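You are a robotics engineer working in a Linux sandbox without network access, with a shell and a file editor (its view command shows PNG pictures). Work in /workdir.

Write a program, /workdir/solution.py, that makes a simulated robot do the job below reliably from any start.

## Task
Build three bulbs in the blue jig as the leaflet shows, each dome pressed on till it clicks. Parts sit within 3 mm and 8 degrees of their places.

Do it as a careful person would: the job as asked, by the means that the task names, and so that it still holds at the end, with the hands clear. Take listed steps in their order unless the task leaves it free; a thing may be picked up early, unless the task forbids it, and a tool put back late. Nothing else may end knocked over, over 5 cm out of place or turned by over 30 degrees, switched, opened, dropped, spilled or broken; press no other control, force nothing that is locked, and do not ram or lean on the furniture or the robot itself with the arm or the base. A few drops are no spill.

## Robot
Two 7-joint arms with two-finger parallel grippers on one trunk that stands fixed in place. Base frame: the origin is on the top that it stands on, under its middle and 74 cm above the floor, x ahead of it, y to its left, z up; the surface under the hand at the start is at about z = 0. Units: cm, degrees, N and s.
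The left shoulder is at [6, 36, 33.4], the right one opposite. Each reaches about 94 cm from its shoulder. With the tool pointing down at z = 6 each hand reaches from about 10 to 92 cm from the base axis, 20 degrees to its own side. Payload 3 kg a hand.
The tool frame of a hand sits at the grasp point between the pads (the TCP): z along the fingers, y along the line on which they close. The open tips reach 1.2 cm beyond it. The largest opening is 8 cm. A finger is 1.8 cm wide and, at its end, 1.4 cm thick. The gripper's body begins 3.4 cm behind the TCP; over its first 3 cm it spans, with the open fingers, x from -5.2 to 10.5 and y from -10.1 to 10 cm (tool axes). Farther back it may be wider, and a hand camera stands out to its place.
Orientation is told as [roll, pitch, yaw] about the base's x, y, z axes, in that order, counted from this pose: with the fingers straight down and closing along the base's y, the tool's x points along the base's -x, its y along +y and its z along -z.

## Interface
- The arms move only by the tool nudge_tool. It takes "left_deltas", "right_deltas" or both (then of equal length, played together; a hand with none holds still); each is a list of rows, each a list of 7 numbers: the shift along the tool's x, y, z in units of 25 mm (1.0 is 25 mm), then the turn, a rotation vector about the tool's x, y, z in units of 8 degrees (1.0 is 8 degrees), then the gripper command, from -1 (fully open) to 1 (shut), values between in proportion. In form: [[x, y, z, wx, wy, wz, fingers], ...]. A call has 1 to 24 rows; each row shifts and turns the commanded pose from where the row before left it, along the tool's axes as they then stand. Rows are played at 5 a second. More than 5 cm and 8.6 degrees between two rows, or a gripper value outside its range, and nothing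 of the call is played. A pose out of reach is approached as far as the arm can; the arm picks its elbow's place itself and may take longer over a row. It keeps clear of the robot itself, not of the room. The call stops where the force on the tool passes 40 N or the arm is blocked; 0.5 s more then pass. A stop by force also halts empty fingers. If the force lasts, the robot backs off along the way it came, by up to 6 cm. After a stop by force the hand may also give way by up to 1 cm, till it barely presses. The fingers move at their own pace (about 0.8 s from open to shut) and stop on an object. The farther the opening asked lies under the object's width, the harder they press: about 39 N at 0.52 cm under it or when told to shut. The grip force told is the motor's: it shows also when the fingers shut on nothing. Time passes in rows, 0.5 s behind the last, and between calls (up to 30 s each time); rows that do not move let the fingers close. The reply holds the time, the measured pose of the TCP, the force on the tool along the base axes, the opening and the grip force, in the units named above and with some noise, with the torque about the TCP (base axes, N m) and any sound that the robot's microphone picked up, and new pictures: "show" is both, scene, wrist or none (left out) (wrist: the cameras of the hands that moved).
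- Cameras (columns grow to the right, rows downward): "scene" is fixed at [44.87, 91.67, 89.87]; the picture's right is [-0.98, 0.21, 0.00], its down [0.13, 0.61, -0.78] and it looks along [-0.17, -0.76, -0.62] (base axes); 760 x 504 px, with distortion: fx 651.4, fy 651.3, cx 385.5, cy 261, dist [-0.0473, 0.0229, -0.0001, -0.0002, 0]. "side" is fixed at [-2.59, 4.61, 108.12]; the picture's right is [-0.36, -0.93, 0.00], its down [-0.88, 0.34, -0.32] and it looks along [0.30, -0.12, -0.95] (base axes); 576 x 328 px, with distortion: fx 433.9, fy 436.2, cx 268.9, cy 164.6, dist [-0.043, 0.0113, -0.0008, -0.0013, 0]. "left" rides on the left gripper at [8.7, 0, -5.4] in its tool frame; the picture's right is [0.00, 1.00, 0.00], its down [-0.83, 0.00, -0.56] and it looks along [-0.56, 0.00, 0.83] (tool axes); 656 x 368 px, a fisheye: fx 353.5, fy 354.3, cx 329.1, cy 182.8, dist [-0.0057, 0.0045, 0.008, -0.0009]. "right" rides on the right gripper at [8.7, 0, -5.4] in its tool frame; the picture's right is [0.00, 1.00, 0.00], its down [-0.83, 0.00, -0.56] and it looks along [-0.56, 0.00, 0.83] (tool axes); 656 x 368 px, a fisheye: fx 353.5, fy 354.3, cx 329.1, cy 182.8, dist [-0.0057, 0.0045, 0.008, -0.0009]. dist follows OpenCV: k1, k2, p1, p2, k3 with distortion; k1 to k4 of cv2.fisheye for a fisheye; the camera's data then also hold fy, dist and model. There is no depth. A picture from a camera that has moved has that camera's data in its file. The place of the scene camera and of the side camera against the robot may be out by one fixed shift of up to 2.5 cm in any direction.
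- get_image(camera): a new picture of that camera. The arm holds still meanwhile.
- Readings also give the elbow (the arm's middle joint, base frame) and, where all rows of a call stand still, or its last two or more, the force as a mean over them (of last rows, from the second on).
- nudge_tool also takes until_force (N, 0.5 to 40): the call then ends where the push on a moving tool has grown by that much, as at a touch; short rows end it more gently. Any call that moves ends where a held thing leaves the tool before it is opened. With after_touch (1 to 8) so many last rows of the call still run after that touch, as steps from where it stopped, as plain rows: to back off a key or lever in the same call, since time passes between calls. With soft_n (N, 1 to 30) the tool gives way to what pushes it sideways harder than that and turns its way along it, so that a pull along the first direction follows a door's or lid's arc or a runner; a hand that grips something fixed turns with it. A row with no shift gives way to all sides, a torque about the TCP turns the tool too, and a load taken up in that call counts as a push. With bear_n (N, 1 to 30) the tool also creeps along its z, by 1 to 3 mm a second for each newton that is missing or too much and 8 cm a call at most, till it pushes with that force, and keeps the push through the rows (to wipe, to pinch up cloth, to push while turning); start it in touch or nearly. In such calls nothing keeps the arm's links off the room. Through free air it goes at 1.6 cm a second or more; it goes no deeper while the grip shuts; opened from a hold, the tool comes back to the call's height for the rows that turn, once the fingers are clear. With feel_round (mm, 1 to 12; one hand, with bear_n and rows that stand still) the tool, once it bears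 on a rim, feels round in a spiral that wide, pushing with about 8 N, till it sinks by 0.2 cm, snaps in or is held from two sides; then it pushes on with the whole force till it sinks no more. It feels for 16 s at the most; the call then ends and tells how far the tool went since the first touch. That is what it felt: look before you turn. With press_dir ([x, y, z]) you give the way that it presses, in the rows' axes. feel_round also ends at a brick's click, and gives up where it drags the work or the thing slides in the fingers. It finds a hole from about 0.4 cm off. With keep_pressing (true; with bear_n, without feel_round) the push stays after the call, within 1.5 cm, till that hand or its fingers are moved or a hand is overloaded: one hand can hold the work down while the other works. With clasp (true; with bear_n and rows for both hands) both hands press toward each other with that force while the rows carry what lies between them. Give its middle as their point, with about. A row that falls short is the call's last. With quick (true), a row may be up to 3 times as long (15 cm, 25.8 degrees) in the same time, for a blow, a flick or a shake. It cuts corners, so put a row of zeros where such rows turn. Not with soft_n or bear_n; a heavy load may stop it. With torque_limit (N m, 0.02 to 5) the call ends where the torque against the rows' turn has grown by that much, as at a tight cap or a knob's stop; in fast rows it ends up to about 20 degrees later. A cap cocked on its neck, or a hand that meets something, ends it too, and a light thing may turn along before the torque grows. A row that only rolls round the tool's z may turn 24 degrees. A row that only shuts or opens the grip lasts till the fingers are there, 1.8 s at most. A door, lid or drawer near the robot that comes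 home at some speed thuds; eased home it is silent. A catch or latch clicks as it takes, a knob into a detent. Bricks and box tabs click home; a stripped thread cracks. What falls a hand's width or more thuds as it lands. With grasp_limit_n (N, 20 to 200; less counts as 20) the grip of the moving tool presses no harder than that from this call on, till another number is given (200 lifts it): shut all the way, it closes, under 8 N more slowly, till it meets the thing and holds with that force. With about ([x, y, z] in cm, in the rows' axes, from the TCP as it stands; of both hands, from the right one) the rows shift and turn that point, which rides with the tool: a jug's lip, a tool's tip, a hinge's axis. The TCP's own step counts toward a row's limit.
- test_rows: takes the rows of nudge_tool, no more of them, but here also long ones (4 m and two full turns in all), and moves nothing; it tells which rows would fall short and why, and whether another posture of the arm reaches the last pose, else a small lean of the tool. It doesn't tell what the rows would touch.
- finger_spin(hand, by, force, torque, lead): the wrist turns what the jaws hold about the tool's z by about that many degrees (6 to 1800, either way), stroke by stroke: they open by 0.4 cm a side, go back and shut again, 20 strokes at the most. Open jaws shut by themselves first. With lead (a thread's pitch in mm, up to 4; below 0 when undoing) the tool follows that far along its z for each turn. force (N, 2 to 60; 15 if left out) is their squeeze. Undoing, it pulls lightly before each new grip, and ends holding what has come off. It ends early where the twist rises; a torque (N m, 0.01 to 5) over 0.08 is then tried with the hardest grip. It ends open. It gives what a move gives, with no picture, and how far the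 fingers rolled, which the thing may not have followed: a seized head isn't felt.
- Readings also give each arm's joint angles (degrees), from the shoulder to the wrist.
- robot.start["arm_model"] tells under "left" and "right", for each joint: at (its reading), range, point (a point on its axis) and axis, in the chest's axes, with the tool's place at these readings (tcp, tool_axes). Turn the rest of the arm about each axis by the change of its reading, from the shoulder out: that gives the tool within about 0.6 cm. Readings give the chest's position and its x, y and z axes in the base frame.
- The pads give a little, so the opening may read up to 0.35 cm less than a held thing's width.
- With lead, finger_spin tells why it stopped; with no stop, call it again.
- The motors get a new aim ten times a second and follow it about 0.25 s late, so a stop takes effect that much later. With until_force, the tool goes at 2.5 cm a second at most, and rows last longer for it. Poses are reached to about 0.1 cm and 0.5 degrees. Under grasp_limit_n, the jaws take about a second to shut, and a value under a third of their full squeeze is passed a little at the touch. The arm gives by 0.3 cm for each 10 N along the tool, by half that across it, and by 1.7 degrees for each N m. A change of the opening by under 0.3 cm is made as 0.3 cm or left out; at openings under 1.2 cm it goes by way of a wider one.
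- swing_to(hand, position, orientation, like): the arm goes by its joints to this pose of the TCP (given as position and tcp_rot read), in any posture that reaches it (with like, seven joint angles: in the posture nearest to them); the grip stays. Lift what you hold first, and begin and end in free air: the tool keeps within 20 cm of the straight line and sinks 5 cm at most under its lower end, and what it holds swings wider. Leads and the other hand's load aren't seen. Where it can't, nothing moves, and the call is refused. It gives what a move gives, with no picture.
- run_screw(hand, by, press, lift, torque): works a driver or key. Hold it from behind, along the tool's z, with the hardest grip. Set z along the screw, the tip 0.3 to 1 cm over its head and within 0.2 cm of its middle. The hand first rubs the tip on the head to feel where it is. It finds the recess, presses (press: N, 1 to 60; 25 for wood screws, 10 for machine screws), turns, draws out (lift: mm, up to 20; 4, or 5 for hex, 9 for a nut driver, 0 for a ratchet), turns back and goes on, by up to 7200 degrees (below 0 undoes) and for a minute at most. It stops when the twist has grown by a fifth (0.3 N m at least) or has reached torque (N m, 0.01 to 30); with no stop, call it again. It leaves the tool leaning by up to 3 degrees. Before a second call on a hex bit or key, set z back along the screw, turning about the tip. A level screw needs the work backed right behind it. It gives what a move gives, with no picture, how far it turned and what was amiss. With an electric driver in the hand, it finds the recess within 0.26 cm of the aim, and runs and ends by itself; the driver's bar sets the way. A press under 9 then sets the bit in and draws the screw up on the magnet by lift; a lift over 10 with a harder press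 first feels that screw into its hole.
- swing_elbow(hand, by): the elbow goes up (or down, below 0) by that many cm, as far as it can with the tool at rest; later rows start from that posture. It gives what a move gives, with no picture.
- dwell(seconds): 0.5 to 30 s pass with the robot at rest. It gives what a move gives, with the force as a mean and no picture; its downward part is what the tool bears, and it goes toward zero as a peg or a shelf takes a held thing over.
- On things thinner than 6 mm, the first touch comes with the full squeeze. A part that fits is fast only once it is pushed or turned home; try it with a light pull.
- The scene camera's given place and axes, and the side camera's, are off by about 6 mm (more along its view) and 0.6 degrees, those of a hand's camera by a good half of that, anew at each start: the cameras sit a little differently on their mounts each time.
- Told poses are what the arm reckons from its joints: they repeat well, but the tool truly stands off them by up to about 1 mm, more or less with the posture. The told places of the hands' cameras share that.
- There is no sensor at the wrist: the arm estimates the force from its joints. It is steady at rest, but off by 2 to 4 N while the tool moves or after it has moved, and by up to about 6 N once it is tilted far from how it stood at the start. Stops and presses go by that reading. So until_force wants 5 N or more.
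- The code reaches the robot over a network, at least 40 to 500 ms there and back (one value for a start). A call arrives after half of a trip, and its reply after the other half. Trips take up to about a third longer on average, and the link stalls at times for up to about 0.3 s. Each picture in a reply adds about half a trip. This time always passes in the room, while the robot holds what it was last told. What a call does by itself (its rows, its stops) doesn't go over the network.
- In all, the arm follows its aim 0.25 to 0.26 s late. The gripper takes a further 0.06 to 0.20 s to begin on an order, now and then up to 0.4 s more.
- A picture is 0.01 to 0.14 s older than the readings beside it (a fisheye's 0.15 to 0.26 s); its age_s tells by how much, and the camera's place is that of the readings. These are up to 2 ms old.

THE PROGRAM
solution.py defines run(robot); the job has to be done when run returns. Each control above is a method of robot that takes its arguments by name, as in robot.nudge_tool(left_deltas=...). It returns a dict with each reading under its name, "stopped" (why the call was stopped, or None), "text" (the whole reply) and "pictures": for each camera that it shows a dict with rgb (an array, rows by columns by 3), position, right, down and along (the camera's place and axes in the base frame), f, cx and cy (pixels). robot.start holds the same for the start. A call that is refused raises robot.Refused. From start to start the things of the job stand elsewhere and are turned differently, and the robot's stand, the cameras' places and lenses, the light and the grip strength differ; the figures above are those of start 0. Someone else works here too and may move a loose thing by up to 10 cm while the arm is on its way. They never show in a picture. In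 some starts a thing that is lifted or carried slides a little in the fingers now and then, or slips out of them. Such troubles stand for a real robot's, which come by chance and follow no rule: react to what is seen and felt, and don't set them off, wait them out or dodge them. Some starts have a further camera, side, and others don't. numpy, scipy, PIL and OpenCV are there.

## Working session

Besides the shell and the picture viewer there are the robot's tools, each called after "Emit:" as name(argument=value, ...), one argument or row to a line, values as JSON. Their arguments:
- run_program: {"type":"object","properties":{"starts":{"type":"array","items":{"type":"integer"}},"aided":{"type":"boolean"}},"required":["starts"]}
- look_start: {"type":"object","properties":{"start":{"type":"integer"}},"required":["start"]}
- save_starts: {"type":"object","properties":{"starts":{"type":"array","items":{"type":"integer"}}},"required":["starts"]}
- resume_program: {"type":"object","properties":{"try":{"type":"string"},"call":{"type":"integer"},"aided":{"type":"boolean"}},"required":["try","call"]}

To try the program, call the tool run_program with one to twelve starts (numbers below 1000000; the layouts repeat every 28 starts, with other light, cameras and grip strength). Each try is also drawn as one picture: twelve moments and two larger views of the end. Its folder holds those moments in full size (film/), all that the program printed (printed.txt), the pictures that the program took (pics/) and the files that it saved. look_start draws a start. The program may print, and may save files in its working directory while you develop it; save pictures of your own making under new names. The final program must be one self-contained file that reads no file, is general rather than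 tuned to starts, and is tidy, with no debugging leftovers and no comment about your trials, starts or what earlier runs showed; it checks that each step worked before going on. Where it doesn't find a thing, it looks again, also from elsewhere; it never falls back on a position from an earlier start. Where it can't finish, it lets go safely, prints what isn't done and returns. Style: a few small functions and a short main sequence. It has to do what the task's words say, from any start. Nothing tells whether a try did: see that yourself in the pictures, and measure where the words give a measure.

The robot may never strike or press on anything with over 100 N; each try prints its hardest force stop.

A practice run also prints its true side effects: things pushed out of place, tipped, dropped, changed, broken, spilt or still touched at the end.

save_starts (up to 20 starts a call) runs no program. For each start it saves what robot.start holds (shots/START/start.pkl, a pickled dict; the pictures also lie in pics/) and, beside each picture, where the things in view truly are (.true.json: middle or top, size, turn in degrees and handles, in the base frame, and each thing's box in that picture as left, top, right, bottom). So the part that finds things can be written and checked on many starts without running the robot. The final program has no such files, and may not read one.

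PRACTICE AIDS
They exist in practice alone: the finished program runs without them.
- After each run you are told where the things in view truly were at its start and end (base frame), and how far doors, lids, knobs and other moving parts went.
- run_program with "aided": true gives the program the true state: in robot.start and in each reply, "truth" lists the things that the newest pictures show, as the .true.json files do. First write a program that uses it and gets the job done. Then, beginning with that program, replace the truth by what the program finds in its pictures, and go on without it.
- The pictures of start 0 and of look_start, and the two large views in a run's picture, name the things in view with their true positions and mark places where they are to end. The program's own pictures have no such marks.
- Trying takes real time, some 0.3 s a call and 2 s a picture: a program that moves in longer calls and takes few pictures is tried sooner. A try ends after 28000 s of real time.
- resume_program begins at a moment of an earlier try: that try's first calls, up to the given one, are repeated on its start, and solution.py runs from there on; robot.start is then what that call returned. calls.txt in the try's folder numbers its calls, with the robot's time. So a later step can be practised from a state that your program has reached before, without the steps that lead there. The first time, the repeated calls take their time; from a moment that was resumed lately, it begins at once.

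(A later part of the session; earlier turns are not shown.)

```bash
cd /workdir; for s in 484 485 486 487 488 489 490 491 492 493 494 495; do echo "== $s"; grep -E "NOTE d|PRINT" runs/050_start$s/log.txt | grep -v "staged slip" | sed -E 's/^ *[0-9]+ +([0-9]+)\.[0-9] +/\1 /; s/PRINT Trying again, as (the )?//; s/NOTE //; s/ +/ /g' | cut -c1-90 | awk '{k=$0; sub(/^[0-9]+ /,"",k); if(k==p){c++}else{if(c)printf " x%d",c+1; printf "%s%s",(NR>1?" | ":""),$0; c=0} p=k} END{if(c)printf " x%d",c+1; print ""}' | cut -c1-900; done
```

```text
== 484
377 drop body [ 30. -33. 12.] | 532 drop body [ 30. -34. 11.] | 749 dome is gone. | 891 right hand didn't get to its place. | 994 left hand didn't get to its place. x13 | 1665 body can't be made out. | 1705 left hand didn't get to its place. x2 | 1753 PRINT Not finished, as a body could not be fitted: socket 1 lacks its driver, plate, 
== 485
161 drop body [ 30. -13. 11.] | 215 drop body [18. 5. 12.] | 273 body is gone. | 412 drop driver [31. 2. 14.] | 436 driver isn't in its body. | 690 something is in the way to the plate. | 788 something is in the way to the driver. x4 | 927 driver is gone. | 949 something is in the way to the driver. x4 | 1081 driver is gone. | 1102 something is in the way to the driver. x8 | 1531 PRINT Not finished, as a driver could not be fitted: socket 1 lacks its plate, dome; 
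== 486
173 drop body [31. -2. 14.] | 315 drop body [38. 16. 24.] | 416 drop driver [18. -4. 14.] | 437 driver isn't in its body. | 624 drop plate [ 28. -14. 12.] | 641 something is in the way to the plate. | 766 fingers have missed the plate. | 786 plate is gone. | 940 drop plate [ 25. -13. 11.] | 963 something is in the way to the plate. | 1264 plate doesn't go in. x5
== 487
173 drop body [ 34. -62. 12.] | 473 drop body [ 39. -66. 25.] | 666 drop driver [ 38. -70. 14.] | 693 driver isn't in its body. | 1014 drop plate [ 31. -44. 15.] | 1033 something is in the way to the plate. | 1179 plate doesn't go in. | 1328 drop plate [ 30. -44. 14.] | 1445 something is in the way to the plate.
== 488
227 drop body [ 19. -13. 20.] | 297 drop body [37. 13. 23.] | 748 drop driver [ 35. -16. 15.] | 769 driver isn't in its body. | 938 drop plate [ 37. -20. 23.] | 968 drop plate [ 36. -12. 14.] | 990 fingers have missed the plate. | 1130 done
== 489
247 drop body [ 17. -26. 14.] | 369 drop body [ 37. -44. 17.] | 418 drop body [ 28. -44. 11.] | 440 body is gone. x47 | 1402 PRINT Not finished, as a body could not be fitted: socket 1 lacks its driver, plate, 
== 490
297 drop body [24. 2. 15.] | 381 drop body [31. -8. 19.] | 666 drop driver [50. 11. 23.] | 923 drop plate [24. -8. 11.] | 942 something is in the way to the plate. | 1095 drop plate [ 28. -12. 11.] | 1119 something is in the way to the plate. | 1817 PRINT Not finished, as no plate can be brought into the jig: socket 1 lacks its dome;
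== 491
213 drop body [ 31. -29. 13.] | 252 drop body [ 28. -25. 14.] | 423 drop body [ 32. -26. 14.] | 684 something is in the way to the body. x4 | 1075 drop driver [ 24. -18. 20.] | 1098 driver isn't in its body. | 1554 fingers have missed the plate. | 1561 plate is gone. | 1696 drop plate [ 36. -53. 18.] | 1720 fingers have missed the plate. | 1758 right arm was stopped on its way. | 1812 done
== 492
213 drop body [ 33. -38. 10.] | 259 drop body [ 37. -27. 12.] | 464 drop body [ 38. -49. 18.] | 897 drop driver [ 49. -25. 17.] | 1269 drop plate [ 34. -76. 12.] | 1310 drop plate [ 30. -43. 13.] | 1327 something is in the way to the plate. | 1491 plate doesn't go in. x3
== 493
180 drop body [28. -3. 13.] | 334 drop body [ 39. -12. 17.] | 363 drop body [ 39. -12. 10.] | 630 drop driver [27. -1. 16.] | 650 driver isn't in its body. | 904 drop plate [ 23. -16. 11.] | 925 fingers have missed the plate. | 1012 drop plate [ 30. -23. 15.] | 1030 something is in the way to the plate. | 1345 PRINT Not finished, as no plate can be brought into the jig: socket 1 lacks its dome;
== 494
315 drop body [ 25. -66. 11.] | 333 body is gone. x52 | 915 PRINT Not finished, as a body could not be fitted: socket 1 lacks its body, driver, pl
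== 495
193 drop body [ 31. -31. 16.] | 250 drop body [ 33. -16. 24.] | 453 drop body [ 43. -86. 24.] | 592 drop driver [ 41. -49. 20.] | 619 driver isn't in its body. | 949 drop plate [ 31. -38. 12.] | 972 fingers have missed the plate. | 1068 drop plate [ 33. -46. 15.] | 1092 fingers have missed the plate. | 1200 done
```

```bash
cd /workdir && ls src dev | head -100 && wc -l src/*.py
```

```text
dev:
askew.py
base.py
brief.py
cal0.npy
carry.py
drops.py
drops2.py
e10.py
e12.py
e20.py
e21.py
e8.py
e9.py
ed.py
ed1.py
ed2.py
exp_common.py
fk0.py
imp.sh
latest_benches.txt
lib.py
log.py
m1.png
m2.png
m2.py
m469.py
m483.py
m_jig.py
m_mast.py
m_parts.py
mastviews.pkl
mc
meas.py
mk_resume.py
mock.py
model.py
mont.py
o1.txt
odd.py
plan_all.sh
relstat.py
scenes0.png
scenes1.png
scenes2.png
scenes3.png
scenes4.png
scenes5.png
scenes6.png
slides.py
src_032
src_036
src_043
src_047
src_049
sub.py
t_100.py
t_379.py
t_483.py
t_abc.py
t_cmd.py
t_conf.py
t_dome.py
t_dome2.py
t_drop.py
t_dz.py
t_find.py
t_fit.py
t_fixed.py
t_fp.py
t_held.py
t_held3.py
t_held4.py
t_heldbody.py
t_keep.py
t_keep2.py
t_kin.py
t_last.py
t_lost.py
t_lost2.py
t_lost3.py
t_mast.py
t_mc.py
t_mcv.py
t_meet.py
t_mix.py
t_mock.py
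t_near.py
t_off.py
t_pairs.py
t_pairs2.py
t_pass.py
t_plan.py
t_pocket.py
t_pocket2.py
t_prop.py
t_q4.py
t_q5.py
t_ref.py
t_rel.py
   102 src/10_geom.py
    97 src/20_cam.py
    94 src/30_kin.py
    87 src/35_solids.py
   328 src/40_arm.py
   110 src/50_edges.py
   147 src/55_shapes.py
   263 src/60_find.py
   143 src/65_bench.py
   340 src/70_plan.py
   131 src/75_look.py
    97 src/78_close.py
   306 src/80_act.py
   108 src/90_main.py
  2353 total
```

```bash
cd /workdir && cat src/90_main.py src/80_act.py
```

```text
# ---------------------------------------------------------------- the job

def rise(arm):
    """Takes the hand and its load up, clear of all parts."""
    top = above(arm.sent, (np.vstack([hand_balls(8), arm.load]), LOOSE_HEIGHT + 2))
    if arm.sent[2, 3] < 15:
        with suppress(Stuck):
            lift(arm, max(top[2, 3], arm.sent[2, 3] + 3), slant(arm, arm.sent))


def free_hands(arms, bench):
    """Gets both hands empty and up in the free."""
    for arm in arms:
        if arm.held:
            arm.call('dwell', seconds=1)
        if not arm.holds:
            arm.held = None
        rise(arm)
        if arm.holds:
            put_aside(arm, bench)


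def advance(arms, bench, kind):
    """Takes the next step toward a part of this kind in each socket."""
    if bench.unchecked:
        return check(bench, bench.unchecked)
    if not bench.loose(kind):
        search_anew(arms, bench, kind, bench.jig[:3, 3])
    plan = choose_plan(arms, bench, kind)
    if plan is None:
        raise Impasse(f'no {kind.name} can be brought into the jig')
    if not plan.part.inspected:
        inspect(arms, bench, plan.part)
    elif isinstance(plan, Stroke):
        drag(bench, plan)
        inspect(arms, bench, plan.part)
    elif plan.part.kind is PLATE and plan.part.on_head:
        pick(bench, plan)
        pass_on(bench, plan)
    else:
        pick(bench, plan)
        (set_down if plan.socket is None else put_in)(bench, plan)


def recover(arms, bench):
    """After a step has failed: frees the hands and looks for what may have got lost."""
    where = min((arm.tool[:3, 3] for arm in arms if not arm.parked), key=lambda p: p[2], default=bench.jig[:3, 3])
    free_hands(arms, bench)
    bench.seen[:] = False
    search(arms, bench, KINDS, where, 36)


def fit_all(arms, bench, kind):
    failed = False
    for _ in range(60):
        try:
            if failed:
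                recover(arms, bench)
            if not bench.open_sockets(kind) and not bench.unchecked:
                return
            advance(arms, bench, kind)
            failed = False
        except Stuck as trouble:
            print(f'Trying again, as {trouble}.')
            failed = True
    raise Impasse(f'a {kind.name} could not be fitted')


def put_down_here(arm):
    """Lowers what the hand holds till it touches, and lets go."""
    arm.move(above(arm.sent, (arm.load, -0.5)), 1.0, until_force=6)
    let_go(arm, min(arm.width + 1.4, 8))


def withdraw(arms, bench):
    """Parks both arms with empty hands."""
    for attempt in range(5):
        with suppress(Stuck):
            for arm in arms:
                if arm.holds and attempt > 1:
                    put_down_here(arm)
            free_hands(arms, bench)
            for arm in arms:
                arm.park(bench.solids())
            return


def not_done(bench):
    """What each socket still lacks, in words."""
    sure = [len(bulb) - bool(bench.unchecked and bench.unchecked.socket == i) for i, bulb in enumerate(bench.bulbs)]
    return '; '.join(f'socket {i + 1} lacks its ' + ', '.join(kind.name for kind in KINDS[count:])
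                     for i, count in enumerate(sure) if count < len(KINDS))


def run(robot):
    reading, bench = dict(robot.start), Bench()
    arms = left, right = Arm(robot, reading, 'left'), Arm(robot, reading, 'right')
    left.other, right.other = right, left
    try:
        for arm in arms:
            lift(arm, max(arm.sent[2, 3], 36))
        withdraw(arms, bench)
        survey(arms, bench)
        for kind in KINDS:
            fit_all(arms, bench, kind)
    except (Stuck, Impasse) as trouble:
        print(f'Not finished, as {trouble}: {not_done(bench)}.')
    withdraw(arms, bench)
# ---------------------------------------------------------------- handling the parts

# For each kind: how far above its seat it meets the socket's edge, where the lowering ends, how far above
# its seat it may stop and still be in, and by how much the fingers open to let it go.
FITS = {BODY: (1.9, -0.5, 0.6, 1.55), DRIVER: (0.9, 0.3, 0.55, 0.35),
        PLATE: (0.9, -0.4, 0.4, 0.6), DOME: (0.65, -0.4, 0.32, 1.6)}
FEELING = np.array([(0, 0), (0, 0), (0.2, 0), (-0.2, 0), (0, 0.18), (0, -0.18), (0.4, 0), (-0.4, 0)])
# Inside a seated body, fingers on a driver's faces, or on its edges, have room to open only above these heights.
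LEDGE, RIM_FOOT = 7.18, 7.5


def approach(arm, T, aside=0 * Z):
    """Goes level till it is over T, or so far aside of that, and then down to T. Whether something has stopped it."""
    arm.move(at_height(shifted(T, aside), arm.sent[2, 3]), within=1.2)
    return arm.move(T, 1.0, until_force=8)


def feel(arm, T, force=6):
    """Goes slowly down to T, or till it touches. Whether it has touched."""
    return arm.move(T, 0.3, within=force / 15, until_force=force)


def lift(arm, height, aside=0 * Z):
    arm.move(at_height(shifted(arm.sent, aside), height), within=2.5)


def let_go(arm, opening):
    arm.held = None
    arm.grip(opening)


def take(arm, part, grasp, aside=0 * Z):
    """From above the part: goes down and grips it."""
    if approach(arm, part.T @ grasp.tool, aside):
        raise Stuck(f'something is in the way to the {part.kind.name}')
    opening = arm.opening
    arm.grip(0)
    if not 0.8 * min(grasp.width, part.kind.width) - 0.1 < arm.width < grasp.width + 0.5:
        arm.grip(opening)
        raise Stuck(f'the fingers have missed the {part.kind.name}')
    arm.held = Part(part.kind, inv(arm.tool) @ part.T)


def pick(bench, plan):
    arm, part = plan.arm, plan.part
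    top, aside = above_part(arm, part.T @ plan.grasp.tool), slant(arm, part.T @ plan.grasp.tool)
    part.inspected = False
    part.missed.append((arm, top))
    arm.grip(plan.grasp.opening)
    go(arm, bench, plan.pick, top)
    view = arm.look()
    arm.hide_robot(view)
    if not refit(view, bench, part):
        raise Stuck(f"the {part.kind.name} isn't where it was")
    take(arm, part, plan.grasp, aside)
    part.missed.clear()
    bench.parts.remove(part)
    lift(arm, top[2, 3], aside)


def carry(bench, plan):
    plan.arm.travel(plan.place, bench.solids(), plan.over)


def set_down(bench, plan):
    carry(bench, plan)
    arm, part, height = plan.arm, plan.part, plan.arm.sent[2, 3]
    measure_held(arm, arm.look())
    T = plan.goal @ inv(arm.held.T)
    if part.kind is DRIVER or lowest(carried(T, hand_balls(arm.width))) < 0.2:
        T = plan.goal @ plan.grasp.tool
    if not approach(arm, shifted(T, 1.5 * Z)):
        feel(arm, shifted(T, -(3 if part.kind is BODY else 0.7) * Z))
    part.T, part.moved, part.inspected, part.distance = plan.goal, True, False, np.inf
    bench.parts.append(part)
    let_go(arm, plan.grasp.opening)
    lift(arm, height)


def put_aside(arm, bench):
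    """Stands what the hand holds on a free spot."""
    part, grasp = Part(arm.held.kind, arm.tool @ arm.held.T), Grasp(arm.held.kind, inv(arm.held.T), 2.1, arm.width)
    goals = [(stood(rest, part.kind, spot, angle, 0), cost + 10 * (tilt_of(rest) > 20))
             for spot, cost in free_spots([arm, arm.other], bench, part)
             for rest, _ in part.kind.rests for angle in range(0, 360, 30)]
    goals.sort(key=lambda goal: goal[1] + unhandiness(arm, goal[0] @ grasp.tool))
    for margin, (goal, _) in product((ROOMY, TIGHT), goals):
        q, cost = place_posture(arm, bench.but(margin=margin), part, grasp, goal, None)
        if q is not None:
            return set_down(bench, Plan(cost, arm, part, grasp, goal, None, None, q))
    raise Stuck(f'there is no place for the {part.kind.name}')


def reach_for_knob(arm, bench, plate, across):
    """Brings the open hand before the knob of a plate that the other hand holds in that grasp. Its own grasp."""
    holds = [Grasp(PLATE, pose(1.6 * Z, pointing(yaw_of(across.tool[:3, 1]) + angle)), 2.1) for angle in (0, 180)]
    ways = [[plate.T @ grasp.tool @ pose(-back * Z) for back in (10, 0)] for grasp in holds]
    options = [(*arm.posture(way, hand_balls(8), bench.solids()), way[0], grasp) for way, grasp in zip(ways, holds)]
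    q, _, T, grasp = min(options, key=lambda option: option[1])
    if q is None:
        raise Stuck(f"the {arm.name} hand can't reach the plate")
    arm.grip(grasp.opening)
    arm.travel(q, bench.solids(), T)
    return grasp


def pass_on(bench, plan):
    """Turns a plate right side up: the other hand takes it by the knob and sets it down."""
    giver, taker = plan.arm, plan.arm.other
    carry(bench, plan)
    measure_held(giver, giver.look())
    plate = Part(PLATE, giver.tool @ giver.held.T)
    grasp = reach_for_knob(taker, bench, plate, plan.grasp)
    try:
        take(taker, plate, grasp, 4 * plate.T[:3, 2])
        let_go(giver, plan.grasp.opening)
    finally:
        giver.move(giver.sent @ pose(-12 * Z), within=3)
    giver.park(bench.solids())
    put_aside(taker, bench)


def drag(bench, stroke):
    """Presses lightly on the part with shut fingers, and draws it along."""
    arm, part, top = stroke.arm, stroke.part, above_part(stroke.arm, stroke.start)
    part.inspected, part.missed = False, []
    bench.strokes.append((part.middle, stroke.shift))
    arm.grip(0)
    go(arm, bench, stroke.posture, top)
    if not approach(arm, shifted(stroke.start, 0.7 * Z), slant(arm, stroke.start)):
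        feel(arm, shifted(stroke.start, -0.5 * Z))
    arm.move(shifted(arm.sent, -0.1 * Z))
    feel(arm, shifted(arm.sent, stroke.shift), 10)
    part.T = shifted(part.T, (arm.tool - stroke.start)[:3, 3] * [1, 1, 0])
    lift(arm, top[2, 3], slant(arm, arm.sent))


def aim(bench, plan):
    """The tool's pose with the part in its seat, from a picture that shows both."""
    arm = plan.arm
    view = arm.look()
    measure_held(arm, view)
    if arm.held.match < 0.35 or gap(inv(arm.held.T), plan.grasp.tool)[1] > 14:
        raise Stuck(f'the {arm.held.kind.name} has turned in the fingers')
    arm.hide_robot(view)
    view.hide(apply(arm.tool, arm.held.hull))
    return shifted(plan.goal, measure_seat(view, bench, plan.socket, plan.part.kind)) @ inv(arm.held.T)


def lower_in(bench, plan):
    """Lowers the part into its socket. Where it stops on the edge, it looks again and tries a little aside."""
    arm, height = plan.arm, plan.arm.sent[2, 3]
    edge_height, end, allowed, _ = FITS[plan.part.kind]
    for aside in FEELING:
        T = aim(bench, plan)
        T = shifted(T, aside @ unit(T[:3, :2].T * [1, 1, 0]))
        if plan.grasp.by_edges:
            T = above(T, (finger_balls(0), RIM_FOOT - end))
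        if not approach(arm, shifted(T, (edge_height + 0.7) * Z)):
            feel(arm, shifted(T, end * Z))
        if arm.tool[2, 3] - max(T[2, 3], (plan.goal @ plan.grasp.tool)[2, 3]) < allowed:
            return T
        lift(arm, height)
    raise Stuck(f"the {plan.part.kind.name} doesn't go in")


def let_go_driver(arm, T, opening, height):
    """Raises the driver till the fingers have room to open, so that it drops home."""
    arm.held = None
    for more in (0, 0.15, 0.3):
        arm.move(above(T, (finger_balls(0), height + more)))
        arm.grip(opening)
        if arm.width > arm.opening - 0.12:
            return
        arm.grip(0)


def count_in(bench, plan):
    plan.part.T, bench.unchecked = bench.seat(plan.part.kind, plan.socket), plan
    bench.bulbs[plan.socket].append(plan.part)


def count_out(bench, plan):
    bench.unchecked = None
    bench.bulbs[plan.socket].pop()


def insert(bench, plan):
    arm, part, height = plan.arm, plan.part, plan.arm.sent[2, 3]
    T = lower_in(bench, plan)
    plan.goal = at_height(pose((T @ arm.held.T)[:3, 3], plan.goal[:3, :3]), part.kind.seat)
    count_in(bench, plan)
    opening = max(arm.width + FITS[part.kind][3], 1.25)
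    if part.kind is DRIVER:
        let_go_driver(arm, T, opening, RIM_FOOT if plan.grasp.by_edges else LEDGE)
    else:
        let_go(arm, opening)
    lift(arm, height)


def put_in(bench, plan):
    """Brings the held part to its socket. If it slips out right there, it may have fallen in."""
    arm = plan.arm
    arm.sounds.clear()
    try:
        carry(bench, plan)
        insert(bench, plan)
    except Stuck:
        near = np.linalg.norm((arm.tool - plan.goal)[:2, 3]) < 8
        if near and not arm.holds and not bench.unchecked and plan.part.kind is not BODY:
            count_in(bench, plan)
        raise


def shut_fingers_over(bench, plan):
    """Brings the shut fingers over the part that was put in. The tool's pose in which they touch its top."""
    arm, kind = plan.arm, plan.part.kind
    if gap(arm.sent, plan.over)[0] > 3 or gap(arm.sent, plan.over)[1] > 15:
        go(arm, bench, plan.place, plan.over)
    arm.grip(0)
    if arm.width > 0.5:
        arm.held = Part(kind, inv(plan.grasp.tool))
        count_out(bench, plan)
        raise Stuck(f'the {kind.name} has stuck to the fingers')
    return touching(apply(plan.goal, kind.height * Z), arm.sent[:3, :3])


def press(bench, plan):
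    """Presses on the part with shut fingers, on a dome till it clicks. How far it stands above its seat."""
    arm, T = plan.arm, shut_fingers_over(bench, plan)
    touched = approach(arm, shifted(T, 0.7 * Z))
    for force in () if touched else (20, 28, 34) if plan.part.kind is DOME else (6,):
        touched = feel(arm, shifted(T, -(0.3 + force / 25) * Z), force)
        if arm.heard('snap') or abs(arm.tool[2, 3] - T[2, 3]) > 0.3:
            break
    proud = arm.tool[2, 3] - T[2, 3] if touched else -1.0
    lift(arm, plan.over[2, 3])
    return proud


def stroke_upright(bench, plan, driver):
    """Draws the top of a leaning driver toward the middle, so that it drops into its pocket."""
    arm, out = plan.arm, unit((apply(driver.T, DRIVER.height * Z) - plan.goal[:3, 3]) * [1, 1, 0])
    T = shifted(shut_fingers_over(bench, plan), 0.8 * out)
    if approach(arm, shifted(T, 1.3 * Z)) or feel(arm, shifted(T, -0.5 * Z)):
        arm.move(shifted(arm.sent, -1.5 * out), 0.08, within=3, bear_n=5)
        arm.sent = arm.tool
    lift(arm, plan.over[2, 3])


def looks_into(bench, plan):
    """Pictures of the inside of the body in the socket, the nearest first."""
    def dislike(swivel, tilt, R):
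        return abs(swivel) / 120 + tilt / 5

    point = apply(bench.seat(BODY, plan.socket), 4.4 * Z)
    return filter(None, (look_at([plan.arm], bench, point, distance, dislike) for distance in (16, 22, 30)))


def body_in_socket(bench, plan):
    """How far the seated body's pins are turned from the jig's line, or None if it isn't there."""
    for view in looks_into(bench, plan):
        body = fit_white_part(view, BODY, plan.goal, 0.2)
        angle = body and pocket_turn(view, body.T)
        if angle is not None and np.linalg.norm(body.middle - plan.part.middle) < 0.6:
            return angle
    return None


def settle_driver(bench, plan):
    """Looks and feels whether the driver is home in its pocket, and rights it if it leans."""
    for attempt in range(12):
        view = next(looks_into(bench, plan), None)
        driver = view and find_in_body(view, bench.seat(BODY, plan.socket))
        leans = driver and tilt_of(driver.T) > 14
        if (not leans or attempt > 2) and abs(press(bench, plan)) < 0.2:
            bench.unchecked = None
            return
        if not driver:
            count_out(bench, plan)
            raise Stuck("the driver isn't in its body")
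        stroke_upright(bench, plan, driver)
    raise Impasse('a driver has jammed in its body')


def check(bench, plan):
    """Makes sure that the part last put in sits right, and takes it out again if it doesn't."""
    arm, part = plan.arm, plan.part
    if part.kind is DRIVER:
        return settle_driver(bench, plan)
    if part.kind is BODY:
        angle = body_in_socket(bench, plan)
        part.T = pose(part.T[:3, 3], turn(Z, angle or 0) @ bench.jig[:3, :3])
        sits, proud = angle is not None and abs(angle) < 4, 0
    else:
        proud = press(bench, plan)
        sits = arm.heard('snap') if part.kind is DOME else abs(proud) < 0.25
    if sits:
        bench.unchecked = None
        return
    arm.grip(plan.grasp.opening if part.kind.width > 2 else 1.9)
    go(arm, bench, plan.place, plan.over)
    count_out(bench, plan)
    part.T = shifted(plan.goal, max(proud, 0) / 2 * Z)
    take(arm, part, plan.grasp)
    raise Stuck(f"the {part.kind.name} doesn't sit right")
```

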